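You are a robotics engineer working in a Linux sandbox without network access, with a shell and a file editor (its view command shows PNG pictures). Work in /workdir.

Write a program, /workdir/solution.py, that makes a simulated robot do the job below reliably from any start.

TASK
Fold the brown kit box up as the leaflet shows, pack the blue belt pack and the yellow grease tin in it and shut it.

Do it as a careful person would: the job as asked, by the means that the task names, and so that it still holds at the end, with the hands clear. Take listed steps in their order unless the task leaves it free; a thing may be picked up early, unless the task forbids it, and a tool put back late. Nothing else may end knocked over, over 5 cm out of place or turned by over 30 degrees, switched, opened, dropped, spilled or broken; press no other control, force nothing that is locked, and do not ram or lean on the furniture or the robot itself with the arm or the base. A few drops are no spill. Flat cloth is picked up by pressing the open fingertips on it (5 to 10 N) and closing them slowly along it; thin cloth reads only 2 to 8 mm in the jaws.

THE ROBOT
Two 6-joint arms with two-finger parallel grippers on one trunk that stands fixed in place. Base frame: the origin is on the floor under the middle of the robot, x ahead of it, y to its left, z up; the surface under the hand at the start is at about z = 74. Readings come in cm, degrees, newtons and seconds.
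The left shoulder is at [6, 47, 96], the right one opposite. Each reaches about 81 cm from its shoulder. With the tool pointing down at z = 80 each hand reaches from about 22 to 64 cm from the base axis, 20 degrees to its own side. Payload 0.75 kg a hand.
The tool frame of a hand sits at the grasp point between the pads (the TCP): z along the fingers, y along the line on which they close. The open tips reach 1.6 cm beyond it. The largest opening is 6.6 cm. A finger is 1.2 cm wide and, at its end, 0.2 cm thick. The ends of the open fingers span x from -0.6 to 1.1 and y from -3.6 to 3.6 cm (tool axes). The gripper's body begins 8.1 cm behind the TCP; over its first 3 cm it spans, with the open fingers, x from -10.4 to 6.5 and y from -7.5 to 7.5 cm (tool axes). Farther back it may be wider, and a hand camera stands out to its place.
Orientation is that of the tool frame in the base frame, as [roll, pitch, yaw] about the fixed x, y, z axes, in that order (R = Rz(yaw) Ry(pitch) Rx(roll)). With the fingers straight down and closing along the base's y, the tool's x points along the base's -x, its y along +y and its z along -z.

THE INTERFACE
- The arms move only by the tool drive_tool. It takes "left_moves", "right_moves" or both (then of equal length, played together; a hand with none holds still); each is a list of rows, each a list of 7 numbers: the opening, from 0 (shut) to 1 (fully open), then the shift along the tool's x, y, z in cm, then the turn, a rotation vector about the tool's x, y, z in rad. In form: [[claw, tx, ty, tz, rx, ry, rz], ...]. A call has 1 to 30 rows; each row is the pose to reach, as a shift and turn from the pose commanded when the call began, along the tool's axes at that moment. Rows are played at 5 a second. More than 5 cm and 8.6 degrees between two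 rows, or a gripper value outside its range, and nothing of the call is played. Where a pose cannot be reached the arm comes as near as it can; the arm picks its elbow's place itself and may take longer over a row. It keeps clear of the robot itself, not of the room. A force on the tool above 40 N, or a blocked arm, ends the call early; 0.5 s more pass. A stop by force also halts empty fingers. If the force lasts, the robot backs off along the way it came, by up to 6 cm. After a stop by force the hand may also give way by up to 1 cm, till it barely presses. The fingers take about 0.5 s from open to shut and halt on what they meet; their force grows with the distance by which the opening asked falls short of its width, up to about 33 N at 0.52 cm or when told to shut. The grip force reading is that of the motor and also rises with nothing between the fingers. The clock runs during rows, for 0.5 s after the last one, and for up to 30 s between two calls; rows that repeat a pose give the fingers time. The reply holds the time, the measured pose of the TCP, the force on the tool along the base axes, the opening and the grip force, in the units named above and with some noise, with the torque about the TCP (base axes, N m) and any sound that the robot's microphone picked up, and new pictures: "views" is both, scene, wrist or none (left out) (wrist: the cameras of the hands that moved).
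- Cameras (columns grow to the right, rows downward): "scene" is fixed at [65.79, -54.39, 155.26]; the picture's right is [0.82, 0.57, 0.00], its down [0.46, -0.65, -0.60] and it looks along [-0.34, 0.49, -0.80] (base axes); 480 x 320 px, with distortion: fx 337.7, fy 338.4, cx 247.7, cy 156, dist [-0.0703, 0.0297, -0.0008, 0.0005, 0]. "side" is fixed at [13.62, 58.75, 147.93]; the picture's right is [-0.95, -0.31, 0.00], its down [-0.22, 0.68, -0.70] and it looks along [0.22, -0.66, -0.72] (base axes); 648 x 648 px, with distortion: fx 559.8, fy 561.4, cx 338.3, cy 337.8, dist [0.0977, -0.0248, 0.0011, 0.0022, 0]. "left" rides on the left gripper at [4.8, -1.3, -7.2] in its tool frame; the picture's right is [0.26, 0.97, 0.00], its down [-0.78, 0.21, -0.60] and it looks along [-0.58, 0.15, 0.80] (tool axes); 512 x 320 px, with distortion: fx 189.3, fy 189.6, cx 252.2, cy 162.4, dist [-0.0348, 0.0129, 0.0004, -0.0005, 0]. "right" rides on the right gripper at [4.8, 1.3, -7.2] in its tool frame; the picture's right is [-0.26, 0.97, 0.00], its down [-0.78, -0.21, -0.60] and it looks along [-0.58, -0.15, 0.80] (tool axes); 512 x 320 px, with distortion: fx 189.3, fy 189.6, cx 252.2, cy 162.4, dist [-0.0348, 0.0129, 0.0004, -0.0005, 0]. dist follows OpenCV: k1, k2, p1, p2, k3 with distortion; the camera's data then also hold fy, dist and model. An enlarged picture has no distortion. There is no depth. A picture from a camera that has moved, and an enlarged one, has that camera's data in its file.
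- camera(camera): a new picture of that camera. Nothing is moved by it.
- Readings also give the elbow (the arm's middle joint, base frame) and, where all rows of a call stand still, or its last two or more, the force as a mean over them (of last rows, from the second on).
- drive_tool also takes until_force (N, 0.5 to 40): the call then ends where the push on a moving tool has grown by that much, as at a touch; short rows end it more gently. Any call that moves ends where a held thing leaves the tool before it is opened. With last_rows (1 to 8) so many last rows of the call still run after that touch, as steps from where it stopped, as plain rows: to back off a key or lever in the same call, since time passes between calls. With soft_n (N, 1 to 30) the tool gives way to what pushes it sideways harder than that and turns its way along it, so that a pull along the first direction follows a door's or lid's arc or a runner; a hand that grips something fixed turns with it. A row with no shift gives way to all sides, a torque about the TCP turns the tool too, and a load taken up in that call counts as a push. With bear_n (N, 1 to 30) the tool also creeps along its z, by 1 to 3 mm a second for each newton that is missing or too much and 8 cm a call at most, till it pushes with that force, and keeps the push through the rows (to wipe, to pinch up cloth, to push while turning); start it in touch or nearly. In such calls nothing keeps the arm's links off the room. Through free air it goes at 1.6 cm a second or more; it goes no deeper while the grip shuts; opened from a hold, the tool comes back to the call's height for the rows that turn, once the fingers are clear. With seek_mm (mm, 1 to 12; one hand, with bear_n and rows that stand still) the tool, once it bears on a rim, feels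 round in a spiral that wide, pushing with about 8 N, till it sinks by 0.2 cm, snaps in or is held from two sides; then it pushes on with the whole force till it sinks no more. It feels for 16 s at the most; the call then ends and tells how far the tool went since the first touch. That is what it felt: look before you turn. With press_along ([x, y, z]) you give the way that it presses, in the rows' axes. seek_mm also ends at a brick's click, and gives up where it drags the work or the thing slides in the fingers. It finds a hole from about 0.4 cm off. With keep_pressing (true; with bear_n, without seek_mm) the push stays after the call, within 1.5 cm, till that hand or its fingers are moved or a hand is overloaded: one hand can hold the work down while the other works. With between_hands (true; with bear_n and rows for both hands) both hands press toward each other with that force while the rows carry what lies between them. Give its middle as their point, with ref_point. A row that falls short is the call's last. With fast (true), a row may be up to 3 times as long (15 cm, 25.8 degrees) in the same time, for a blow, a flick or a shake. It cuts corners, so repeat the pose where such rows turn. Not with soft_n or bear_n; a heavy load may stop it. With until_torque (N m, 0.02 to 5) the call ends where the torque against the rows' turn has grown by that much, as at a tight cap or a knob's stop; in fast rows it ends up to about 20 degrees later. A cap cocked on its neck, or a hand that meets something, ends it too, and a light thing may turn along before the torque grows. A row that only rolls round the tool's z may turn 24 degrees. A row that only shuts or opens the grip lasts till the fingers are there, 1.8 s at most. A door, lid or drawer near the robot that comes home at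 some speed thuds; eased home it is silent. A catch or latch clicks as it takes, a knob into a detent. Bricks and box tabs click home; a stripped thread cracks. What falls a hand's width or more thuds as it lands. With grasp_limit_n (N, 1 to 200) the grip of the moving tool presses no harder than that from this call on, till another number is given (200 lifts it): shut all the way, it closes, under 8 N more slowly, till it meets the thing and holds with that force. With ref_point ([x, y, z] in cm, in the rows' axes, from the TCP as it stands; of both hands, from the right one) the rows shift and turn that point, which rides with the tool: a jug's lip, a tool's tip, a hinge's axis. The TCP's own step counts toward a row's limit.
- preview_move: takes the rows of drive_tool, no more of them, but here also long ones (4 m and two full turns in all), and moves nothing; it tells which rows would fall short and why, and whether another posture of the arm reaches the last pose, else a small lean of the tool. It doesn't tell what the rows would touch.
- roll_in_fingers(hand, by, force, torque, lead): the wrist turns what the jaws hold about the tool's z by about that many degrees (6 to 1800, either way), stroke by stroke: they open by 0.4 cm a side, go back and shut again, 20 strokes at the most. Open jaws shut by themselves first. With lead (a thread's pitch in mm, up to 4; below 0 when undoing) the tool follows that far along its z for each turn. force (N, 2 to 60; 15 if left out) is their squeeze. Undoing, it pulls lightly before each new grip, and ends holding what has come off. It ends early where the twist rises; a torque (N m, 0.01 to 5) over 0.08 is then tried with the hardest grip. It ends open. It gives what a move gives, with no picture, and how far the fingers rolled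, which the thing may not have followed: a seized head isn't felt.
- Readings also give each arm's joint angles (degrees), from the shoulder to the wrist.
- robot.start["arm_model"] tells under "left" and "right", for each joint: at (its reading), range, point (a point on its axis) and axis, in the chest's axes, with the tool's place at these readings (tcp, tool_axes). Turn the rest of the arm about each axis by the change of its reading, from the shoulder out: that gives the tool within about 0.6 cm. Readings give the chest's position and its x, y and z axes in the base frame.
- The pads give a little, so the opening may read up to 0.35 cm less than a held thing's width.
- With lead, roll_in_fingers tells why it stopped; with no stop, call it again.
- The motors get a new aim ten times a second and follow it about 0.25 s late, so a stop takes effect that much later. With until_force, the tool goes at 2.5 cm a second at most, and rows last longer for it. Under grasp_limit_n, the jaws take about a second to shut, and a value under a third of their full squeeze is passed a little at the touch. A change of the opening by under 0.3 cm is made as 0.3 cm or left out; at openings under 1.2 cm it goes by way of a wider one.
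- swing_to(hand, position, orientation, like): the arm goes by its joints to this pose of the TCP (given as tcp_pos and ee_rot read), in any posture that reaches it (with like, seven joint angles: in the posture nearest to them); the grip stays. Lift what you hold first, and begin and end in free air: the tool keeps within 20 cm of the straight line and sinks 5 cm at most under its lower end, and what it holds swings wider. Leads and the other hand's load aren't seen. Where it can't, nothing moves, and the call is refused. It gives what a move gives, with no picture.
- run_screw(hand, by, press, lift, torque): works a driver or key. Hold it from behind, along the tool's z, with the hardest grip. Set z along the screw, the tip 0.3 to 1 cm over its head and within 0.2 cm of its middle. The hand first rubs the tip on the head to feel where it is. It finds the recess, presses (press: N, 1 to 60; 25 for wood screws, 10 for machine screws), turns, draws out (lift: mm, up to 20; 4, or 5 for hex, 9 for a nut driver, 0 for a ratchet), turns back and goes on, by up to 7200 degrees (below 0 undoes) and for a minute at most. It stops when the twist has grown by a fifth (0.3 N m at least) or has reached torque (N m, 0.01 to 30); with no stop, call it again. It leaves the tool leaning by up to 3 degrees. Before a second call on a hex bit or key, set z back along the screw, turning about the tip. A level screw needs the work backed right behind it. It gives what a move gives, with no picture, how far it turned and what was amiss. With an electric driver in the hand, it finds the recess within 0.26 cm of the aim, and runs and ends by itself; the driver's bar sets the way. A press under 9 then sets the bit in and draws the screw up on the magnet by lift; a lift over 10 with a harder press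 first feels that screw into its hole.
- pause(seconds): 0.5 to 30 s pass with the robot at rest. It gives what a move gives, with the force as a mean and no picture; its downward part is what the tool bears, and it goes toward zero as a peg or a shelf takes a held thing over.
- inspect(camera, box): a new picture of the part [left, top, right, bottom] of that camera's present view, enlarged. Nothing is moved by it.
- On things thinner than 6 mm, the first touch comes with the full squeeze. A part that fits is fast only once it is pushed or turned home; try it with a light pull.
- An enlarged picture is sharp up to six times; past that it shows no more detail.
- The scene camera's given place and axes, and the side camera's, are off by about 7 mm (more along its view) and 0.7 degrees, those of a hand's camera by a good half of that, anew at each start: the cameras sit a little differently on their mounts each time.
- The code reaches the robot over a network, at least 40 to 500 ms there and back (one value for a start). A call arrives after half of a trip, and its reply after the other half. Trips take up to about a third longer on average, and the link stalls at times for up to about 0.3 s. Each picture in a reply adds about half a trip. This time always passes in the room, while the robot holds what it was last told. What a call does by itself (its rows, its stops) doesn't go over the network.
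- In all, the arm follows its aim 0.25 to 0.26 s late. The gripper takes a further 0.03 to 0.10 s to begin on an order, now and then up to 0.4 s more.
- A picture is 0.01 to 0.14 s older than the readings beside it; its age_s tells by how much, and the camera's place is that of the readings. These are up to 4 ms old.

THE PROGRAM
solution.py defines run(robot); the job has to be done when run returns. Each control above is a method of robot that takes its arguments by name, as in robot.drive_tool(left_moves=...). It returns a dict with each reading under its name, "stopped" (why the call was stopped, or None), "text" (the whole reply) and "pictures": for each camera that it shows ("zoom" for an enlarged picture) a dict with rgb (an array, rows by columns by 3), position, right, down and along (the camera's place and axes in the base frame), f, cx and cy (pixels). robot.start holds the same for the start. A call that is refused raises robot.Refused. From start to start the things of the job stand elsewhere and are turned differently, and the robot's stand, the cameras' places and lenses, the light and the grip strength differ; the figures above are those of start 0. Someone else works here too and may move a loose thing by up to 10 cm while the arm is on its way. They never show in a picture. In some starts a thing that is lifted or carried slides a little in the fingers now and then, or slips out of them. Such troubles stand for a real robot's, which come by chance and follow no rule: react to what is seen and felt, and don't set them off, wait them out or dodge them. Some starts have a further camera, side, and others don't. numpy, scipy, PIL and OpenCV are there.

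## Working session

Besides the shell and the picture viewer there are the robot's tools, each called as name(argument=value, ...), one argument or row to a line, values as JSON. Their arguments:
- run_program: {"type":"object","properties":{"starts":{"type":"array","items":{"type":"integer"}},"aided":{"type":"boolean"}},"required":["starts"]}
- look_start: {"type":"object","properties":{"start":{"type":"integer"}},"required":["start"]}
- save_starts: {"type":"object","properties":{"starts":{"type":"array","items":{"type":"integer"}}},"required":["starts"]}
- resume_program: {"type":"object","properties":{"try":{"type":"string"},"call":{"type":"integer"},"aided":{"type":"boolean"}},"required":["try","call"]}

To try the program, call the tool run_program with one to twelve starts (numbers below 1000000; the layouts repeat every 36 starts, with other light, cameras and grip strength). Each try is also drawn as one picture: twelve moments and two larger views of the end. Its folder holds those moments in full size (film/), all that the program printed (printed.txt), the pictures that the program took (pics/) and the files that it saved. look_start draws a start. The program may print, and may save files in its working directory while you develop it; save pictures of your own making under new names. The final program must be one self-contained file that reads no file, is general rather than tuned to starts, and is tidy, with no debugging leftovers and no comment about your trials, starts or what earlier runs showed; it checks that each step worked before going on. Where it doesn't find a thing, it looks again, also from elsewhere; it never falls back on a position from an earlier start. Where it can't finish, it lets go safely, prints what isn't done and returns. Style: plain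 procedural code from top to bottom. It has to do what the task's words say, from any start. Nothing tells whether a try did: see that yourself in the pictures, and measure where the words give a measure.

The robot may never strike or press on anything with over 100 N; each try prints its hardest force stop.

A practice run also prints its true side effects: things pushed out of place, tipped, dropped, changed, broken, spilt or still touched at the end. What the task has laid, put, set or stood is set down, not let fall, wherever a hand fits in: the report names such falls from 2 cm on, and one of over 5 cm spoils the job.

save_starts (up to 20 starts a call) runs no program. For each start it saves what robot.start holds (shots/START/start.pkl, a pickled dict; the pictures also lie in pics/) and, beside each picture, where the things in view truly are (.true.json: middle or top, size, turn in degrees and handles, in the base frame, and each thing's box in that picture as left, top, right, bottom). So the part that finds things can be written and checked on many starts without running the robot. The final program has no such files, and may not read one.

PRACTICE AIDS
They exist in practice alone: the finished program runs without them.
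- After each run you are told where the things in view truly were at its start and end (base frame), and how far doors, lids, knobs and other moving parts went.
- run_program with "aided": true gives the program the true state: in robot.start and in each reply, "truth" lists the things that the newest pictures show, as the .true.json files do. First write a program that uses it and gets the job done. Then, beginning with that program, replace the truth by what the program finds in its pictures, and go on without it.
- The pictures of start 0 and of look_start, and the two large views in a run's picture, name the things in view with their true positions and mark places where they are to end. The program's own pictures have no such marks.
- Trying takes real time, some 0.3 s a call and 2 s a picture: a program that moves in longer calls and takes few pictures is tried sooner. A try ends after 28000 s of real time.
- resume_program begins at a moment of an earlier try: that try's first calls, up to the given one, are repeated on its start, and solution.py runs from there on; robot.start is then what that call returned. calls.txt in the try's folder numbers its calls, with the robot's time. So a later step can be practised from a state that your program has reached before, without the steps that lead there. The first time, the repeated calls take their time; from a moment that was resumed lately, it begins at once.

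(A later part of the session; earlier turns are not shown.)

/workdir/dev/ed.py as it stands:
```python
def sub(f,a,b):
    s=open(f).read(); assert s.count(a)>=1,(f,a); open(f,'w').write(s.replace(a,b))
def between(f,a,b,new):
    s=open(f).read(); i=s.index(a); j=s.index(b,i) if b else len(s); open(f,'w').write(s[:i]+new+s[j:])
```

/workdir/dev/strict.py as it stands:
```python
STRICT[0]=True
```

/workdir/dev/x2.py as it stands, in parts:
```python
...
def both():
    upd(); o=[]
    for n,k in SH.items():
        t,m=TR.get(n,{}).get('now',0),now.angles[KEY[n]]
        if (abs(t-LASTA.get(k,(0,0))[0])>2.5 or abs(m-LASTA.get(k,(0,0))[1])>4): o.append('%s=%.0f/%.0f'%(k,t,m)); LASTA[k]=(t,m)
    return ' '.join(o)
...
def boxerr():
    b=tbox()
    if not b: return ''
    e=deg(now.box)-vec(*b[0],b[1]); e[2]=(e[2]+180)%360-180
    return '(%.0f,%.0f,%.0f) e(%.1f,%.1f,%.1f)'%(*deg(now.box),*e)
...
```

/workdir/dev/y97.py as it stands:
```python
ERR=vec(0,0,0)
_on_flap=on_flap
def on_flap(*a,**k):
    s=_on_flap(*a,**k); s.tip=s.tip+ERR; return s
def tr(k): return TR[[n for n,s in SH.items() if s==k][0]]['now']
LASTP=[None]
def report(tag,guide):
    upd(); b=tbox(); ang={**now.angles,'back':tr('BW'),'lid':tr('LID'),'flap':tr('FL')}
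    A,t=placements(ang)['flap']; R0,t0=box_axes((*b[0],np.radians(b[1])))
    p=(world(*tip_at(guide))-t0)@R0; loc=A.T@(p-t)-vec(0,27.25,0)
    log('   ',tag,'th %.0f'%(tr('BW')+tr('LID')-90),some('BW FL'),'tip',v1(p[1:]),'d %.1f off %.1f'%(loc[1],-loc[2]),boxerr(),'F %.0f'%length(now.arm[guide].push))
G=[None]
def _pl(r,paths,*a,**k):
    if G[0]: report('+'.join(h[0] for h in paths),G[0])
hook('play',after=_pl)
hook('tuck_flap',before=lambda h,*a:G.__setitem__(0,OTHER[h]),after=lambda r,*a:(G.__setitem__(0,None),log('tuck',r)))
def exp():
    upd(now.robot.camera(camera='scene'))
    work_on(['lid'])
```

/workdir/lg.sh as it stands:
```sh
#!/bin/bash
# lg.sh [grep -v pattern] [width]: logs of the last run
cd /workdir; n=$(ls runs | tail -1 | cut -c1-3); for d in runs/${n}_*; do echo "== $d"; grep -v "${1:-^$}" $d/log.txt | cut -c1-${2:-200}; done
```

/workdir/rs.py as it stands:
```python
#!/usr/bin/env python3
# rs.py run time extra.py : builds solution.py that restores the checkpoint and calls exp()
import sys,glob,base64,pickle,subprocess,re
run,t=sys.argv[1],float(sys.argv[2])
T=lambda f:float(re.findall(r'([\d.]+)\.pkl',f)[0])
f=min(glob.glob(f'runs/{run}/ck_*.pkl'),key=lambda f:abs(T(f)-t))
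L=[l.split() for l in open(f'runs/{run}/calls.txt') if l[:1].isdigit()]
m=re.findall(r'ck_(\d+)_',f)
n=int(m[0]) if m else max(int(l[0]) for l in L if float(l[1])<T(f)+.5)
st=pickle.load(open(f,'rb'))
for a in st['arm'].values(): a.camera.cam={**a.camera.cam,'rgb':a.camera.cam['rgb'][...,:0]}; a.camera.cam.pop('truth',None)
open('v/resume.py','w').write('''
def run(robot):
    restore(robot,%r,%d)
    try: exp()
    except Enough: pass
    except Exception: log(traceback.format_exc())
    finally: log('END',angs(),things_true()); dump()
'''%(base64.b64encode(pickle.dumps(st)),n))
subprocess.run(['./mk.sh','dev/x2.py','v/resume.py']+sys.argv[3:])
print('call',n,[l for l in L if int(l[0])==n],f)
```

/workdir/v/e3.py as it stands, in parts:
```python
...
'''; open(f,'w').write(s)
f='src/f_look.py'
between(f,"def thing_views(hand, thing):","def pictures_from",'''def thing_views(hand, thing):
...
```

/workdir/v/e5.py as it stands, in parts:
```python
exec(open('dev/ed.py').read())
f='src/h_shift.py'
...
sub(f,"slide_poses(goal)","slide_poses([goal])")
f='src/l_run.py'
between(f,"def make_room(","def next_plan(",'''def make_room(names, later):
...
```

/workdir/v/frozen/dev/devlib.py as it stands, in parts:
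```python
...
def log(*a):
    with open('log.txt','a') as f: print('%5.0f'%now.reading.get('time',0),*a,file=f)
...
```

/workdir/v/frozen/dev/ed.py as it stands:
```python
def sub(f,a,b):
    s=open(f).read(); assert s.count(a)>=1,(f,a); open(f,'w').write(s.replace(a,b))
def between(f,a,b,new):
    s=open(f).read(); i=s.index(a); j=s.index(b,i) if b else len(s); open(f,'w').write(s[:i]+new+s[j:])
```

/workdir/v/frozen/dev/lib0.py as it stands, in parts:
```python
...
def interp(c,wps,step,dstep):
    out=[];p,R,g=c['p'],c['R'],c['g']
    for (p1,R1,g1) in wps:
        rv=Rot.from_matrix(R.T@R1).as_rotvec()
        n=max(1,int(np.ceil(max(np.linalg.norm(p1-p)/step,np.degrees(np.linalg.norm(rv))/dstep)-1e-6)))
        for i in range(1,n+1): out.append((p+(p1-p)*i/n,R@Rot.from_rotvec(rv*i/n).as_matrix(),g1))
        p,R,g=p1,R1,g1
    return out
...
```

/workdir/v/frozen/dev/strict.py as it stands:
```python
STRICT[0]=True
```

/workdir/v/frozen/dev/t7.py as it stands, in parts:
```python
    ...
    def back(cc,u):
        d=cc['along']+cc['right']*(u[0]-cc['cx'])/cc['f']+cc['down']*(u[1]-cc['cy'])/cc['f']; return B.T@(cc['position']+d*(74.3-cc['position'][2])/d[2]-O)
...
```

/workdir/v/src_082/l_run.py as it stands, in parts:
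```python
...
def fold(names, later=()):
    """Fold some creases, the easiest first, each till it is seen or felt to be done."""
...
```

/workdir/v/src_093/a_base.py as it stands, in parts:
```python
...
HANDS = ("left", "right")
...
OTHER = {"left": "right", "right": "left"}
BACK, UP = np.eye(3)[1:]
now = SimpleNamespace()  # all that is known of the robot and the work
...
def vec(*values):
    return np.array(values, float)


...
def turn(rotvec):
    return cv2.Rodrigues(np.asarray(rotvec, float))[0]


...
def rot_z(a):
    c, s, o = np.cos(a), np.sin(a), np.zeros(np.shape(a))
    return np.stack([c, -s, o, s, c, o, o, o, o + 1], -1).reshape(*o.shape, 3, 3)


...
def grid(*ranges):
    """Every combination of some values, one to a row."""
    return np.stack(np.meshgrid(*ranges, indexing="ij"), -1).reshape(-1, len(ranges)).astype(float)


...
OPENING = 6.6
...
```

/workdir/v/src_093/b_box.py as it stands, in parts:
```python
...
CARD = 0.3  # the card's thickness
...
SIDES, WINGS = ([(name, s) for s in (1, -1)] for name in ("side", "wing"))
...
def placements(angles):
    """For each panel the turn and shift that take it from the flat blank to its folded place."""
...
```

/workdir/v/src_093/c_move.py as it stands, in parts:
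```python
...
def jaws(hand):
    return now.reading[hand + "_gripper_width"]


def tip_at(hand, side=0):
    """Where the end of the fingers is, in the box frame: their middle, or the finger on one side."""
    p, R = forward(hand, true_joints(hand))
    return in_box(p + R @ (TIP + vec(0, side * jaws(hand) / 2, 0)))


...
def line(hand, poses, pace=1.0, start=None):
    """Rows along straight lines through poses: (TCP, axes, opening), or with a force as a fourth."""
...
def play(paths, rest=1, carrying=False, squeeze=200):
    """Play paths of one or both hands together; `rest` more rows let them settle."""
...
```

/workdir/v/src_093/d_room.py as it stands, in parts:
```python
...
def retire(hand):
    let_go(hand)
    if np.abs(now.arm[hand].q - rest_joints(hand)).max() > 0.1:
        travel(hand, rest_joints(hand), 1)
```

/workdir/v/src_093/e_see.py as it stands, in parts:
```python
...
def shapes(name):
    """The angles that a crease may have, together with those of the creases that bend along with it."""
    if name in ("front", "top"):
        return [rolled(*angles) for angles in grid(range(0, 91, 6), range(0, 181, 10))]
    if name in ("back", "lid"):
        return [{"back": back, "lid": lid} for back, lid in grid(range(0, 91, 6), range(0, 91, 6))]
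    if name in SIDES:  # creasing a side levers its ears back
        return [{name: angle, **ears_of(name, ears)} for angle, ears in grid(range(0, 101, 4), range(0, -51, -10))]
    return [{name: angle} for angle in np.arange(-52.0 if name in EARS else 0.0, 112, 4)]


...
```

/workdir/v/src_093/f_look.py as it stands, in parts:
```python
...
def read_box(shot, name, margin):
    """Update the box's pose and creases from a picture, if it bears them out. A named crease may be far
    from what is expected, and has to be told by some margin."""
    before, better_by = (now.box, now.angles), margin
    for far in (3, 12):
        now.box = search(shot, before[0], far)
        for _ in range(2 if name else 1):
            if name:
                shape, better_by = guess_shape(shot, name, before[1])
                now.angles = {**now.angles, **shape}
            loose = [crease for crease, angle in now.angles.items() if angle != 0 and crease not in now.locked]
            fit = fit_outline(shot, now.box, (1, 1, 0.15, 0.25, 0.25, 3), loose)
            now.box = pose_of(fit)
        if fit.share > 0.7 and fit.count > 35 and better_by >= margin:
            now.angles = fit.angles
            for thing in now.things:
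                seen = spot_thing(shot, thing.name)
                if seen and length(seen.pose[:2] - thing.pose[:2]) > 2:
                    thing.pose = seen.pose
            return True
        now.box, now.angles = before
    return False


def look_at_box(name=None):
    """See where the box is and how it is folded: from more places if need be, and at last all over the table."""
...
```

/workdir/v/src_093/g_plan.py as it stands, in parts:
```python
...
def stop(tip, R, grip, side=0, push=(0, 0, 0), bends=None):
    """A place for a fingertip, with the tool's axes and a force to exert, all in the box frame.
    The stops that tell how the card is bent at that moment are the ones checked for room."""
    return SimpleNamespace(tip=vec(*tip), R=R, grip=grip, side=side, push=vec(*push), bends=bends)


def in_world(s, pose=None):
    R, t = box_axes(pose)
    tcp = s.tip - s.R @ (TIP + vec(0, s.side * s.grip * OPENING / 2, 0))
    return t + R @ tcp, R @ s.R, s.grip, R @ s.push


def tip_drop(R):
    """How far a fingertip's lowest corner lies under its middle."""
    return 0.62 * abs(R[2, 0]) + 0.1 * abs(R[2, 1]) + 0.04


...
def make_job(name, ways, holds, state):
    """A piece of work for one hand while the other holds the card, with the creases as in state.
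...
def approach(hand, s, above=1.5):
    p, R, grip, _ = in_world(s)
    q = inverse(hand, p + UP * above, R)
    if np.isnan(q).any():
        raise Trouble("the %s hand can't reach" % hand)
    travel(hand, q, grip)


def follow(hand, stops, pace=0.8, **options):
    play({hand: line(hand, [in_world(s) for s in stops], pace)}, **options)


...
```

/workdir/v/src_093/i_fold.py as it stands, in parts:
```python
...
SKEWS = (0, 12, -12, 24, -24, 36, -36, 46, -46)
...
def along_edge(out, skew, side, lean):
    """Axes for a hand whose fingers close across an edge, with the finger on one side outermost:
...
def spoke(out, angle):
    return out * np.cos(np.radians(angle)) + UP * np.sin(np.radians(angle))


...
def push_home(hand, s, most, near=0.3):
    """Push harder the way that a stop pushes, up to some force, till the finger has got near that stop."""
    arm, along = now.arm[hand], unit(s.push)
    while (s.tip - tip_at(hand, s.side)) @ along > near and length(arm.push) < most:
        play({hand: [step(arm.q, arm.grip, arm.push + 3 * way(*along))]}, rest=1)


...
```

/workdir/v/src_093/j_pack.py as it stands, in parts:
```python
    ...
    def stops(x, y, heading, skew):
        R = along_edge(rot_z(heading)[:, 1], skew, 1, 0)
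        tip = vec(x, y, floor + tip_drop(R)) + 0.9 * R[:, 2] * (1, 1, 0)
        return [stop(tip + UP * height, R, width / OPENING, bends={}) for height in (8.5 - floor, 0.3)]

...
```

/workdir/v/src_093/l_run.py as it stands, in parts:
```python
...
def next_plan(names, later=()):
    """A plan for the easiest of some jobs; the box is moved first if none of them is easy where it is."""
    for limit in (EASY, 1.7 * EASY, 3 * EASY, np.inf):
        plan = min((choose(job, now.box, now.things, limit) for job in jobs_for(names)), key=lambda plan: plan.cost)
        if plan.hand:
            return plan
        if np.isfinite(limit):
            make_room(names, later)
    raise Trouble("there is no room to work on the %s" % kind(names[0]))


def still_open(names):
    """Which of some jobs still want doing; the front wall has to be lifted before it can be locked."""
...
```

```bash
cd /workdir; cut -c1-170 runs/094_start83/log.txt | head -90
```

```text
 1198 SLIDE to (34.4,-3.3,-10.1)
 1201 PLAN lid l 2.7 (0,28.7) (-0.2,-0.3) 0 hold (0,-6.9) (-0.2,0.7)
 1228     r th 55 BW=90 FL=59 tip (-11.3,8.1) d 8.9 off -2.2 (34,-3,-10) e(0.2,-0.4,-0.1) F 0
 1231     r th 55 BW=90 FL=59 tip (-12.2,15.2) d 6.7 off 4.7 (34,-3,-10) e(0.2,-0.4,-0.1) F 0
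 1232     l th 65 BW=90 FL=59 tip (-12.2,15.3) d 3.6 off 6.8 (34,-3,-10) e(0.2,-0.4,-0.1) F 0
 1237     r th 68 BW=85 FL=96 tip (-6.8,8.2) d 2.9 off 0.7 (34,-3,-10) e(0.1,-1.0,-0.1) F 3
 1238     l+r th 70 BW=86 FL=87 tip (-7,8.4) d 2.3 off 0.6 (34,-3,-10) e(-0.1,-2.2,-0.1) F 4
 1240     l+r th 73 BW=86 FL=80 tip (-7.4,7.8) d 2.5 off 0.6 (34,-3,-10) e(-0.1,-2.5,0.9) F 4
 1241     l+r th 73 BW=86 FL=80 tip (-7.6,7.3) d 3.0 off 0.5 (34,-3,-10) e(-0.1,-2.5,0.9) F 4
 1242     l th 74 BW=86 FL=78 tip (-7.7,7.2) d 3.0 off 0.5 (34,-3,-10) e(-0.2,-2.5,0.9) F 4
 1243     l+r th 79 BW=90 FL=68 tip (-8.2,6.5) d 2.3 off 0.5 (34,-3,-10) e(-0.2,-2.5,0.9) F 4
 1245     l+r th 82 BW=90 FL=61 tip (-8.9,6.8) d 2.0 off 1.3 (34,-3,-10) e(-0.2,-2.5,0.9) F 3
 1248     r th 82 BW=90 FL=60 tip (-14.1,9.5) d 3.0 off 7.1 (34,-3,-10) e(-0.2,-2.5,0.9) F 0
 1248 tuck True
 1268   read_box failed 1 right lid share 0.89 175 [24.   90.   -1.22]
 1273 FAILED lid LS=90/90 RS=89/90 LF=90/90 RF=90/90 LB=89/91 RB=88/91 FW=90/90 WT=89/90 IW=91/90 BW=56/90 LID=57/20 LW=88/136 RW=90/88 FL=30/62 (36,2,-11) e(1.0,2.5,-0.2
 1273 SLIDE to (41.9,1.8,114.6)
 1300   tow (39,2,52) e(-2.4,1.4,-0.3)
 1304   read_box failed 3 left None share 0.30 47 None
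 1334   tow (42,2,115) e(-2.9,-2.1,-0.4)
 1340   read_box failed 5 right None share 0.56 106 None
 1344   read_box failed 6 left None share 0.33 34 None
 1354   read_box failed 7 right None share 0.60 115 None
 1358   read_box failed 8 left None share 0.61 72 None
 1363   read_box failed 9 left None share 0.39 72 None
 1373   read_box failed 10 right None share 0.63 114 None
 1377   read_box failed 11 left None share 0.36 50 None
 1382   read_box failed 12 left None share 0.39 76 None
 1391   read_box failed 13 right None share 0.51 186 None
 1440   read_box failed 24 right None share 0.00 0 None
 1444 SLIDE to (45,-6.5,184.9)
 1475   tow (45,-7,185) e(-2.5,11.2,169.9)
 1482   read_box failed 26 right None share 0.42 89 None
 1487   read_box failed 27 right None share 0.48 123 None
 1494   read_box failed 28 left None share 0.46 99 None
 1497   read_box failed 29 right None share 0.56 142 None
 1501   read_box failed 30 left None share 0.52 133 None
 1510   read_box failed 31 left None share 0.41 85 None
 1514   read_box failed 32 right None share 0.61 160 None
 1518   read_box failed 33 left None share 0.48 128 None
 1523   read_box failed 34 right None share 0.50 135 None
 1571 SLIDE to (35.2,-5.4,-17.7)
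 1590   tow (35,-5,-18) e(0.1,-0.3,-0.7)
 1592 PLAN lid l 2.4 (0,28.7) (-0,-0.3) 0 hold (0,-6.9) (-0.2,0.7)
 1615 DONE lid BW=6/7 LID=30/28 LW=88/82 FL=39/42 (35,-6,-17) e(0.1,-0.4,-0.4)
 1615 SLIDE to (46.4,-5.8,-83.5)
 1651   tow (46,-6,-84) e(0.4,-0.6,-1.5)
 1653 SLIDE to (43.7,20.8,-187.7)
 1675   tow (45,8,-135) e(0.3,-0.5,-0.9)
 1695   tow (44,21,-188) e(0.1,-0.3,-0.7)
 1698 PLAN w- r 3.7 (-14.1,23) (0.1,-0.7) 1 hold (6,25) (-0.7,-0.1)
 1712 HOLD FAILED
 1712 SLIDE to (39.9,-2,-165.7)
 1739   tow (40,-2,-166) e(1.5,-6.4,-0.7)
 1742   read_box failed 54 left None share 0.54 70 None
 1766   tow (40,-2,-166) e(0.1,-0.7,-1.7)
 1771 PLAN lid r 1.0 (0,28.7) (-0,-0.3) 0 hold (0,-6.9) (0.2,0.7)
 1824   lift LS=90 RS=90 LF=90 RF=90 LB=90 RB=90 FW=89 WT=89 IW=90 BW=8 LID=18 LW=88 RW=90 FL=42 | LS=90 RS=90 LF=90 RF=90 LB=91 RB=90 FW=90 WT=90 IW=90 BW=13 LID=15 LW=8
 1841     l th 25 BW=53 FL=42 tip (-2.9,8) d 3.4 off -11.7 (40,-2,-165) e(2.3,-7.5,-3.6) F 0
 1844     l th 25 BW=53 FL=42 tip (-4.1,14.9) d 7.2 off -5.9 (40,-2,-165) e(2.3,-7.5,-3.6) F 0
 1845     r th -11 BW=40 FL=42 tip (1.7,15) d 4.2 off -12.4 (40,-2,-165) e(4.2,-13.0,-2.6) F 0
 1850     l th -11 BW=40 FL=42 tip (7.8,8.4) d -4.5 off -10.5 (40,-2,-165) e(4.2,-13.0,-2.6) F 3
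 1851     r+l th -11 BW=40 FL=42 tip (9.1,8.5) d -5.1 off -9.4 (40,-2,-165) e(4.2,-13.0,-2.6) F 4
 1853     r+l th -17 BW=37 FL=42 tip (9.9,7.7) d -5.9 off -9.6 (40,-2,-165) e(4.5,-13.9,-2.6) F 4
 1854     r+l th -19 BW=35 FL=42 tip (10,7) d -6.4 off -10.1 (40,-2,-165) e(4.6,-14.2,-2.6) F 4
 1855     r+l th -19 BW=33 FL=42 tip (9.6,6.6) d -6.4 off -10.7 (40,-2,-165) e(4.6,-14.3,-2.6) F 4
 1856     r+l th -18 BW=32 FL=44 tip (8.9,6.6) d -5.6 off -11.4 (40,-2,-165) e(4.6,-14.3,-2.6) F 3
 1860     l th -18 BW=32 FL=44 tip (3.5,9.2) d -0.9 off -15.0 (40,-2,-165) e(4.6,-14.3,-2.6) F 0
 1860 tuck True
 1877 FAILED lid RB=91/90 BW=11/72 LID=18/133 LW=87/88 RW=88/94 FL=42/44 (39,-2,-163) e(4.5,-16.4,2.3)
 1877 PLAN lid r 1.4 (0,28.7) (-0,-0.3) 0 hold (0,-6.9) (0.2,0.7)
 1892   read_box failed 62 right None share 0.70 99 None
 1898 HOLD FAILED
 1898 PLAN lid r 1.9 (0,28.7) (-0,-0.3) 0 hold (0,-6.9) (0.4,0.7)
 1914   read_box failed 64 right None share 0.51 105 None
 1919   read_box failed 65 right None share 0.41 73 None
 1935   read_box failed 66 left None share 0.37 85 None
 1941 HOLD FAILED
 1941 SLIDE to (45.4,-5.3,-176.5)
 1963   tow (45,-5,-176) e(0.5,-3.9,-1.5)
 1966   read_box failed 68 right None share 0.39 44 None
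 1983   tow (45,-5,-176) e(0.1,-0.3,-1.5)
 1986 PLAN lid r 1.8 (0,28.7) (-0,-0.3) 0 hold (0,-6.9) (0,0.7)
 2000   read_box failed 71 right None share 0.53 132 None
 2006   read_box failed 72 right None share 0.67 118 None
 2020   read_box failed 73 right None share 0.58 131 None
 2024 HOLD FAILED
 2024 PLAN lid r 2.2 (0,28.7) (-0,-0.3) 0 hold (0,-6.9) (0,0.7)
 2037   read_box failed 75 right None share 0.36 63 None
 2053     l th -64 BW=10 FL=42 tip (-10.1,8) d -12.6 off -33.6 (46,-5,-176) e(0.3,-0.7,-0.8) F 0
```

```bash
cd /workdir; cat > src/k_lid.py <<'P'

# ---------------------------------------------------------------- shutting the lid

SWING = ((14, 0), (22, 2), (30, 5), (42, 7), (54, 8), (66, 9), (78, 10), (90, 11),
         (90, 25))  # the back wall's and the lid's creases on the way over
TUCK = ((62, 124, 3.5), (66, 126, 3.5), (70, 125, 3.5), (74, 121, 3.1),
        (78, 113, 2.1))  # the lid's and the flap's creases on the way in, and how far from its fold the flap is pushed


def hoist_stops(skew, side, follows):
    """Pinch the flap and lift the flat lid by it till the back wall's crease gives; then let it down again.
    The less the hand's lean follows the lid, the more the flap is bent back."""
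    def at(angle, width, rise=0, pull=0, checked=False):
        lean = 15 - follows * angle
        tip = vec(0, 7.65, CARD / 2) + 19.6 * spoke(BACK, angle) + (1.9 + rise) * spoke(BACK, 90 - lean)
        return stop(tip, along_edge(BACK, skew, side, lean), width / OPENING, 0, pull * spoke(BACK, angle),
                    {"back": angle, "flap": 90 - lean - angle} if checked else None)

    return ([at(0, 5.5, 3.8), at(0, 5.5, checked=True), at(0, 0)]
            + [at(a, 0, 0, 2, a == 75) for a in np.linspace(12, 75, 7)]
            + [at(a, 0) for a in (62, 49, 36, 23)] + [at(20, 3), at(20, 3, 4.5)])


def under_lid(R, back, lid):
    """Shut fingers behind the lid, some way down from the flap's fold. While the lid is flatter than
    the fingers lean, it is their side that carries the fold."""
    A, t = placements({**now.angles, "back": back, "lid": lid})["lid"]
    if back + lid < 63:
        tip = A @ vec(0, 27.36, 0) + t + 0.3 * BACK + 4.2 * turn(vec(np.radians(21), 0, 0)) @ R[:, 2]
    else:
        tip = A @ vec(0, 23.16, -0.25) + t
    return stop(tip, R, 0, 0, np.interp(lid, (0, 11, 40), (0, 1, 2.5)) * spoke(BACK, back + lid + 90),
                {"back": back, "lid": lid} if lid in (8, 25) else None)


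def over_hinge(R, side, lid, gap=0, force=2.5):
    """Open fingers astride the lid's crease: one lowers the lid, and the other stands behind the back wall,
    since a push on the flap would slide the box away."""
    y = 7.8 + tip_drop(turn(vec(np.pi / 2, 0, 0)) @ R) + gap - OPENING * abs(R[1, 1])
    normal = spoke(BACK, lid)
    z = 5.46 + (CARD / 2 + tip_drop(R) - (y - 7.65) * normal[1]) / normal[2]
    return stop((0, y, z), R, 1, -side, -force * normal, {"back": 90, "lid": lid} if lid == 78 else None)


def lid_stops(skew, side, follows):
    """Once the lid stays up a little, the fingers get under it, swing it over and press it down."""
    under, over = along_edge(BACK, skew, side, 48), along_edge(BACK, skew, side, 38)
    return (hoist_stops(skew, side, follows) + [stop((0, 31, 2), under, 0, bends={"back": 20})]
            + [under_lid(under, back, lid) for back, lid in SWING]
            + [over_hinge(over, side, lid, gap) for lid, gap in ((27, 1), (40, 0.7), (52, 0.5))]
            + [over_hinge(over, side, lid) for lid, _, _ in TUCK] + [over_hinge(over, side, 90, 0.2, 5)])


def on_flap(R, lid, flap, depth, off=0, bends=None):
    """Shut fingers that push on the flap's outer face, or stay off it by so much."""
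    A, t = placements({**now.angles, "back": 90, "lid": lid, "flap": flap})["flap"]
    tip = A @ vec(0, 27.25 + depth, 0) + t - (tip_drop(A.T @ R) + off) * A[:, 2]
    return stop(tip, R, 0, 0, A[:, 2] * max(flap - 70, 0) / 14, bends)


def guide_stops(skew, side, lean):
    """The other hand holds the box by its front wall, with the fingertips across it so that they stay out of its
    seams. Then it goes round the flap's edge, and pushes on the flap's face so that it passes behind that wall."""
    R = along_edge(-BACK, skew, side, lean) @ rot_z(np.pi / 2)
    return ([stop((0, -6.9, 5.6 + tip_drop(R)), R, 0, 0, (0, 4, -15), {})]
            + [stop((0, y, z), R, 0) for y, z in ((-7, 6.5), (-7.5, 7.3), (-11, 8))]
            + [stop((0, -12, 15), R, 0, bends={}), on_flap(R, *TUCK[0], bends={})])


def lid_job(name, state):
    ways = [(abs(skew) / 40 + 2 - 3 * follows, lid_stops(skew, side, follows))
            for skew, side, follows in product(SKEWS[:5], (1, -1), (0.66, 0.5, 0.35))]
    holds = [(abs(skew) / 60 + (lean < 45) * 0.1, guide_stops(skew, side, lean))
             for skew, side, lean in product(SKEWS[:7], (1, -1), (38, 46))]
    job = make_job(name, ways, holds, state)
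    job.helps[0][0].costs = dict.fromkeys(HANDS, vec(*(cost for cost, _ in holds)))  # these fingers are meant to touch
    return job


def hoist_lid(hand, stops):
    """Lift the flat lid by its flap, if the pads feel that, and see how the lid stands afterwards."""
    approach(hand, stops[0], 0.1)
    follow(hand, stops[:3], rest=3)
    if jaws(hand) > 0.08:
        follow(hand, stops[3:], 1.0, rest=0)
        now.angles["back"] = 20
    else:
        follow(hand, stops[1::-1], rest=0)
    look_at_box("back")


def tuck_flap(hand, lowering, steering):
    """Push the flap in and lower the lid, both hands in step; tell whether both kept to their paths.
    If the flap's edge lands on the front wall, the lid goes up again and the flap is pushed at another place."""
    guide, R = OTHER[hand], steering[0].R
    now.arm[guide].hold = None
    follow(guide, steering[1:4], 0.7, rest=0)
    for shift in np.roll((0, 0.5, -0.6), 1 - len(now.failed)):
        lid, most, depth = TUCK[0]
        follow(guide, steering[4:5], rest=0)
        follow(hand, lowering[1:2], 0.4)
        arc = [on_flap(R, lid, flap, depth + shift, 1.5 * (flap < 25)) for flap in np.linspace(20, most, 8)[:-1]]
        follow(guide, arc, rest=0)
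        for low, (lid, flap, depth) in zip(lowering[1:], TUCK):
            push = on_flap(R, lid, flap, depth + (min(shift, 0) if lid > 68 else shift))
            play({hand: line(hand, [in_world(low)], 0.2), guide: line(guide, [in_world(push)], 0.5)})
            push_home(guide, push, 5, 0.4)
            push_home(hand, low, 8, 0.25)
            kept = tip_at(hand, low.side)[2] < low.tip[2] + 0.6 and tip_at(guide)[1] > push.tip[1] - 1.2
            if not kept:
                break
        follow(guide, [stop(push.tip + (0, -5, 3), R, 0)], 0.5)
        if kept:
            return True
        follow(hand, lowering[:1], 0.4)
    return False


def shut_lid(plan):
    """Swing the lid over, steer its flap in and press it down, and see whether it stays shut."""
    hand, guide, last = plan.hand, OTHER[plan.hand], plan.stops[-1]
    if now.angles["back"] < 13:
        for name in WINGS:
            look_at_box(name)
        if still_open(WINGS):
            return
        hoist_lid(hand, plan.stops[:16])
    if now.angles["back"] < 13 or not now.arm[guide].hold:
        return
    passed = sum(back + lid < now.angles["back"] + now.angles["lid"] - 35 for back, lid in SWING[:-1])
    swing, flap = plan.stops[17 + passed:29], now.angles["flap"]
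    entry = stop(swing[0].tip + 7 * BACK, swing[0].R, 0)
    approach(hand, entry, 0.5)
    follow(hand, [entry] + swing, 1.0)
    down = tuck_flap(hand, plan.stops[28:34], plan.helps[0])
    if down:
        follow(hand, [last], 0.2, rest=2)
        push_home(hand, last, 12, -0.1)
        down = tip_at(hand, last.side)[2] < last.tip[2] + 0.5
    follow(hand, [stop(last.tip + (0, y, z), last.R, 1, last.side) for y, z in ((0.6, 3), (2, 8), (12, 12))], 0.7)
    now.angles.update(dict.fromkeys(("back", "lid", "flap"), 90) if down else {"back": 54, "lid": 40})
    retire(guide)
    retire(hand)
    look_at_box("lid")
    now.shut = down and now.angles["lid"] > 84 and now.angles["back"] > 82
    if not now.shut and now.angles["flap"] > 85:
        now.angles["flap"] = flap
P
python3 - <<'P'
exec(open('dev/ed.py').read())
f='src/e_see.py'
sub(f,'''    if name in ("back", "lid"):
        return [{"back": back, "lid": lid} for back, lid in grid(range(0, 91, 6), range(0, 91, 6))]
''','''    if name == "back":
        return [{"back": back, "lid": lid} for back, lid in grid(range(0, 61, 6), range(0, 61, 6))]
    if name == "lid":  # it either sticks in the box, or springs up together with the back wall
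        angles = np.vstack([grid((90,), range(54, 91, 6), (60, 90)), grid(range(36, 67, 6), range(18, 67, 6), (30, 60))])
        return [dict(zip(("back", "lid", "flap"), shape)) for shape in angles]
''')
sub('src/f_look.py',"            now.angles = fit.angles\n","            now.angles = {crease: min(angle, 100) for crease, angle in fit.angles.items()}\n")
sub('src/l_run.py',"        if np.isfinite(limit):\n","        if np.isfinite(limit) and now.angles[\"back\"] < 13:  # a lid that is up would be in the way\n")
P
grep -n '"inner"\|"top"' src/e_see.py src/f_look.py | head; ./rs.py 093_start83 1197 dev/y97.py dev/strict.py
```

```text
src/e_see.py:182:    if name in ("front", "top"):
call 469 [['469', '1197.5', 's', 'camera']] runs/093_start83/ck_469_1197.pkl
```

resume_program(
  try="093_start83",
  call=469,
  aided=true,
)

```text
start 83: the program ran to its end; ended at 1275 s after 35 calls; force stops 0; side effects: none; picture: runs/095_start83/film.png
truly, at the start (base frame, cm): brown kit box middle [28.1, 11.2, 74.1], turned 14.0 degrees; blue belt pack middle [51.6, -0.9, 75.0], turned -88.0 degrees; brown kit box inside top [28.1, 11.4, 74.3], turned 14.0 degrees; yellow grease tin middle [54.1, 21.7, 75.0], turned -114.0 degrees; brown kit box right lid wing middle [33.6, 33.6, 74.1], turned to 0.0 degrees (shut 90.0, open 0.0); leaflet middle [57.1, 42.6, 87.3], turned -44.0 degrees; brown kit box wall top middle [31.3, -1.7, 74.1], turned to -0.0 degrees (shut 90.0, open 0.0); brown kit box front wall middle [30.6, 1.2, 74.1], turned to -0.0 degrees (shut 90.0, open 0.0); brown kit box inner wall middle [32.1, -4.6, 74.1], turned to -0.0 degrees (shut 90.0, open 0.0); brown kit box right back ear middle [37.1, 24.0, 74.1], turned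 to 0.0 degrees (shut 90.0, open 0.0); brown kit box left front ear middle [19.1, -1.6, 74.1], turned to -0.0 degrees (shut 90.0, open 0.0); brown kit box lid middle [23.3, 30.7, 74.1], turned to 0.0 degrees (shut 90.0, open 0.0); brown kit box right front ear middle [42.1, 4.1, 74.1], turned to -0.0 degrees (shut 90.0, open 0.0); brown kit box lid flap middle [21.0, 39.8, 74.1], turned to 0.0 degrees (shut 90.0, open 0.0); brown kit box left side middle [16.7, 8.3, 74.1], turned to -0.0 degrees (shut 90.0, open 0.0); brown kit box back wall middle [25.6, 21.2, 74.1], turned to -0.0 degrees (shut 90.0, open 0.0)
truly, at the end (base frame, cm): brown kit box middle [34.3, -2.5, 74.1], turned -9.0 degrees; blue belt pack middle [30.8, -1.7, 75.3], turned -99.0 degrees; brown kit box inside top [34.3, -2.3, 74.3], turned -9.0 degrees; yellow grease tin middle [38.0, -2.4, 75.3], turned 77.0 degrees; brown kit box wall top middle [33.1, -9.7, 79.5], turned to 88.6 degrees (shut 90.0, open 0.0); brown kit box front wall middle [33.0, -10.1, 76.8], turned to 89.5 degrees (shut 90.0, open 0.0); brown kit box inner wall middle [33.1, -9.4, 76.9], turned to 90.6 degrees (shut 90.0, open 0.0); brown kit box lid flap middle [33.2, -8.9, 76.6], turned to 84.9 degrees (shut 90.0, open 0.0); brown kit box left side middle [25.2, -1.0, 76.8], turned to 89.7 degrees (shut 90.0, open 0.0); brown kit box lid middle [34.4, -1.8, 79.1], turned to 94.9 degrees (shut 90.0, open 0.0); brown kit box left lid wing middle [25.7, -0.6, 77.1], turned to 88.1 degrees (shut 90.0, open 0.0); brown kit box left back ear middle [29.3, 5.8, 76.8], turned to 89.5 degrees (shut 90.0, open 0.0); brown kit box right lid wing middle [42.9, -3.4, 77.1], turned to 89.7 degrees (shut 90.0, open 0.0); brown kit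 box right side middle [43.3, -4.0, 76.8], turned to 89.7 degrees (shut 90.0, open 0.0); brown kit box back wall middle [35.5, 5.2, 76.8], turned to 87.8 degrees (shut 90.0, open 0.0); brown kit box right back ear middle [41.6, 3.8, 76.8], turned to 89.5 degrees (shut 90.0, open 0.0)
truly, parts that move: brown kit box right lid wing turns from 90 (shut) to 0 (open) degrees: 0 at the start, 0 to 90.5 on the way, 89.7 at the end; brown kit box wall top turns from 90 (shut) to 0 (open) degrees: -0 at the start, -0 to 88.9 on the way, 88.6 at the end; brown kit box front wall turns from 90 (shut) to 0 (open) degrees: -0 at the start, -0 to 90.5 on the way, 89.5 at the end; brown kit box inner wall turns from 90 (shut) to 0 (open) degrees: -0 at the start, -0 to 90.6 on the way, 90.6 at the end; brown kit box right back ear turns from 90 (shut) to 0 (open) degrees: 0 at the start, 0 to 90.8 on the way, 89.5 at the end; brown kit box left front ear turns from 90 (shut) to 0 (open) degrees: -0 at the start, -0 to -0 on the way, -0 at the end; brown kit box lid turns from 90 (shut) to 0 (open) degrees: 0 at the start, -0.1 to 94.9 on the way, 94.9 at the end; brown kit box right front ear turns from 90 (shut) to 0 (open) degrees: -0 at the start, -0 to -0 on the way, -0 at the end
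```

```bash
cd /workdir; ./lg.sh '^$' 170 | head -50
```

```text
== runs/095_start83
 1198 PLAN lid l 2.7 (0,28.7) (-0.2,-0.3) 0 hold (0,-6.9) (-0.2,0.7)
 1228     r th 53 BW=90 FL=59 tip (-11.5,8.1) d 9.3 off -2.7 (34,-3,-10) e(0.1,-0.4,-1.0) F 0
 1231     r th 54 BW=90 FL=59 tip (-12.5,15.1) d 7.4 off 4.3 (34,-3,-10) e(0.1,-0.4,-1.0) F 0
 1232     l th 63 BW=90 FL=59 tip (-12.4,15.2) d 4.4 off 6.5 (34,-3,-10) e(0.1,-0.4,-1.0) F 0
 1236     r th 63 BW=90 FL=109 tip (-6.7,8.7) d 3.3 off 0.9 (34,-3,-10) e(0.1,-0.4,-1.0) F 3
 1238     l+r th 63 BW=90 FL=128 tip (-5.7,8.6) d 3.2 off 1.1 (34,-3,-10) e(0.1,-0.4,0.0) F 4
 1239     l+r th 64 BW=90 FL=126 tip (-5.6,7.7) d 3.9 off 1.0 (34,-3,-10) e(0.1,-0.3,0.0) F 4
 1240     l th 66 BW=90 FL=128 tip (-5.7,7.7) d 3.5 off 1.0 (34,-3,-10) e(0.1,-0.3,0.0) F 4
 1242     l+r th 67 BW=90 FL=126 tip (-5.9,7) d 3.7 off 1.0 (34,-3,-10) e(0.1,-0.3,0.0) F 4
 1243     l th 69 BW=90 FL=128 tip (-5.9,7) d 3.4 off 1.1 (34,-3,-10) e(0.1,-0.3,0.0) F 4
 1244     l+r th 71 BW=90 FL=123 tip (-6.2,6.3) d 3.6 off 1.0 (34,-3,-10) e(0.0,-0.2,0.0) F 4
 1245     l th 73 BW=88 FL=123 tip (-6.2,6.2) d 3.1 off 1.1 (34,-3,-10) e(0.0,-0.2,0.0) F 4
 1247     l+r th 78 BW=87 FL=109 tip (-6.9,6.5) d 1.9 off 1.0 (34,-3,-10) e(0.0,-0.2,0.0) F 3
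 1250     r th 78 BW=87 FL=93 tip (-11.8,9.5) d -0.3 off 5.7 (34,-3,-10) e(0.0,-0.2,0.0) F 0
 1250 tuck True
 1274 DONE lid LS=90/90 RS=90/90 LF=0/90 RF=0/90 LB=90/90 RB=90/91 FW=90/90 WT=89/90 IW=91/90 BW=88/87 LID=95/90 LW=88/100 RW=90/88 FL=85/90 (34,-3,-10) e(0.2,-0.4,-0.7)
 1274 END LS=90 RS=90 LB=90 RB=90 FW=90 WT=89 IW=91 BW=88 LID=95 LW=88 RW=90 FL=85 [([30.8, -1.7, 75.3], -99.0, 0), ([38.0, -2.4, 75.3], 77.0, 0)]
```

```bash
cd /workdir; python3 - <<'P'
exec(open('dev/ed.py').read())
f='src/k_lid.py'
sub(f,"[over_hinge(over, side, 90, 0.2, 5)]","[over_hinge(over, side, 90, 0.2, 4)]")
sub(f,"push_home(hand, last, 12, -0.1)","push_home(hand, last, 12, 0.1)")
P
cat > dev/y98.py <<'P'
_exp=exp
def exp():
    now.angles.update(back=90,lid=90,flap=90); now.angles[('wing',-1)]=95; now.box=vec(34.4,-3.3,np.radians(-10))
    look_at_box('lid'); log('seen',both(),boxerr())
    _exp()
P
ls runs/093_start83/ck_*_12*; ./rs.py 093_start83 1256 dev/y97.py dev/y98.py dev/strict.py
```

```text
runs/093_start83/ck_489_1256.pkl
runs/093_start83/ck_501_1286.pkl
call 489 [['489', '1255.9', 's', 'camera']] runs/093_start83/ck_489_1256.pkl
```

resume_program(
  try="093_start83",
  call=489,
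  aided=true,
)

```text
start 83: the program ran to its end; ended at 1261 s after 5 calls; force stops 0; side effects: kit box lid is still touched; picture: runs/096_start83/film.png
truly, at the start (base frame, cm): brown kit box middle [28.1, 11.2, 74.1], turned 14.0 degrees; blue belt pack middle [51.6, -0.9, 75.0], turned -88.0 degrees; brown kit box inside top [28.1, 11.4, 74.3], turned 14.0 degrees; yellow grease tin middle [54.1, 21.7, 75.0], turned -114.0 degrees; brown kit box right lid wing middle [33.6, 33.6, 74.1], turned to 0.0 degrees (shut 90.0, open 0.0); leaflet middle [57.1, 42.6, 87.3], turned -44.0 degrees; brown kit box wall top middle [31.3, -1.7, 74.1], turned to -0.0 degrees (shut 90.0, open 0.0); brown kit box front wall middle [30.6, 1.2, 74.1], turned to -0.0 degrees (shut 90.0, open 0.0); brown kit box inner wall middle [32.1, -4.6, 74.1], turned to -0.0 degrees (shut 90.0, open 0.0); brown kit box right back ear middle [37.1, 24.0, 74.1], turned to 0.0 degrees (shut 90.0, open 0.0); brown kit box left front ear middle [19.1, -1.6, 74.1], turned to -0.0 degrees (shut 90.0, open 0.0); brown kit box lid middle [23.3, 30.7, 74.1], turned to 0.0 degrees (shut 90.0, open 0.0); brown kit box right front ear middle [42.1, 4.1, 74.1], turned to -0.0 degrees (shut 90.0, open 0.0); brown kit box lid flap middle [21.0, 39.8, 74.1], turned to 0.0 degrees (shut 90.0, open 0.0); brown kit box left side middle [16.7, 8.3, 74.1], turned to -0.0 degrees (shut 90.0, open 0.0); brown kit box back wall middle [25.6, 21.2, 74.1], turned to -0.0 degrees (shut 90.0, open 0.0)
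truly, at the end (base frame, cm): brown kit box middle [34.8, -1.1, 74.1], turned -12.0 degrees; blue belt pack middle [31.2, -0.2, 75.3], turned -102.0 degrees; brown kit box inside top [34.8, -1.0, 74.3], turned -12.0 degrees; yellow grease tin middle [38.5, -1.3, 75.3], turned 75.0 degrees; brown kit box lid flap middle [35.6, 2.9, 93.3], turned to 31.2 degrees (shut 90.0, open 0.0); brown kit box left lid wing middle [27.5, 6.8, 84.8], turned to 88.3 degrees (shut 90.0, open 0.0); brown kit box lid middle [36.4, 7.0, 85.2], turned to 55.0 degrees (shut 90.0, open 0.0); brown kit box wall top middle [33.3, -8.3, 79.5], turned to 88.8 degrees (shut 90.0, open 0.0); brown kit box left back ear middle [30.1, 7.4, 76.8], turned to 88.9 degrees (shut 90.0, open 0.0); brown kit box right lid wing middle [44.6, 3.2, 84.8], turned to 89.8 degrees (shut 90.0, open 0.0); brown kit box back wall middle [36.6, 7.9, 76.3], turned to 54.8 degrees (shut 90.0, open 0.0); brown kit box front wall middle [33.2, -8.7, 76.8], turned to 89.5 degrees (shut 90.0, open 0.0); brown kit box inner wall middle [33.3, -8.0, 76.9], turned to 90.4 degrees (shut 90.0, open 0.0); brown kit box left side middle [25.8, 0.7, 76.8], turned to 89.6 degrees (shut 90.0, open 0.0); brown kit box right back ear middle [42.4, 4.8, 76.8], turned to 88.4 degrees (shut 90.0, open 0.0); brown kit box right side middle [43.7, -3.0, 76.8], turned to 89.2 degrees (shut 90.0, open 0.0)
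truly, parts that move: brown kit box right lid wing turns from 90 (shut) to 0 (open) degrees: 0 at the start, 0 to 90.5 on the way, 89.8 at the end; brown kit box wall top turns from 90 (shut) to 0 (open) degrees: -0 at the start, -0 to 88.9 on the way, 88.8 at the end; brown kit box front wall turns from 90 (shut) to 0 (open) degrees: -0 at the start, -0 to 89.7 on the way, 89.5 at the end; brown kit box inner wall turns from 90 (shut) to 0 (open) degrees: -0 at the start, -0 to 90.4 on the way, 90.4 at the end; brown kit box right back ear turns from 90 (shut) to 0 (open) degrees: 0 at the start, 0 to 90.8 on the way, 88.4 at the end; brown kit box left front ear turns from 90 (shut) to 0 (open) degrees: -0 at the start, -0 to -0 on the way, -0 at the end; brown kit box lid turns from 90 (shut) to 0 (open) degrees: 0 at the start, 0 to 88.8 on the way, 55 at the end; brown kit box right front ear turns from 90 (shut) to 0 (open) degrees: -0 at the start, -0 to -0 on the way, -0 at the end
Trying again, since there is no room to work on the lid
```

```bash
cd /workdir; ./lg.sh '^$' 170 | head -50
```

```text
== runs/096_start83
 1260 seen LS=90/90 RS=89/90 LF=0/90 RF=0/90 LB=89/91 RB=88/91 FW=90/90 WT=89/90 IW=90/90 BW=55/60 LID=55/49 LW=88/95 RW=90/88 FL=31/60 (35,-1,-12) e(0.2,-0.4,-0.2)
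 1260 PRINT Trying again, since there is no room to work on the lid
 1260 END LS=90 RS=89 LB=89 RB=88 FW=90 WT=89 IW=90 BW=55 LID=55 LW=88 RW=90 FL=31 [([31.2, -0.2, 75.3], -102.0, 0), ([38.5, -1.3, 75.3], 75.0, 0)]
```

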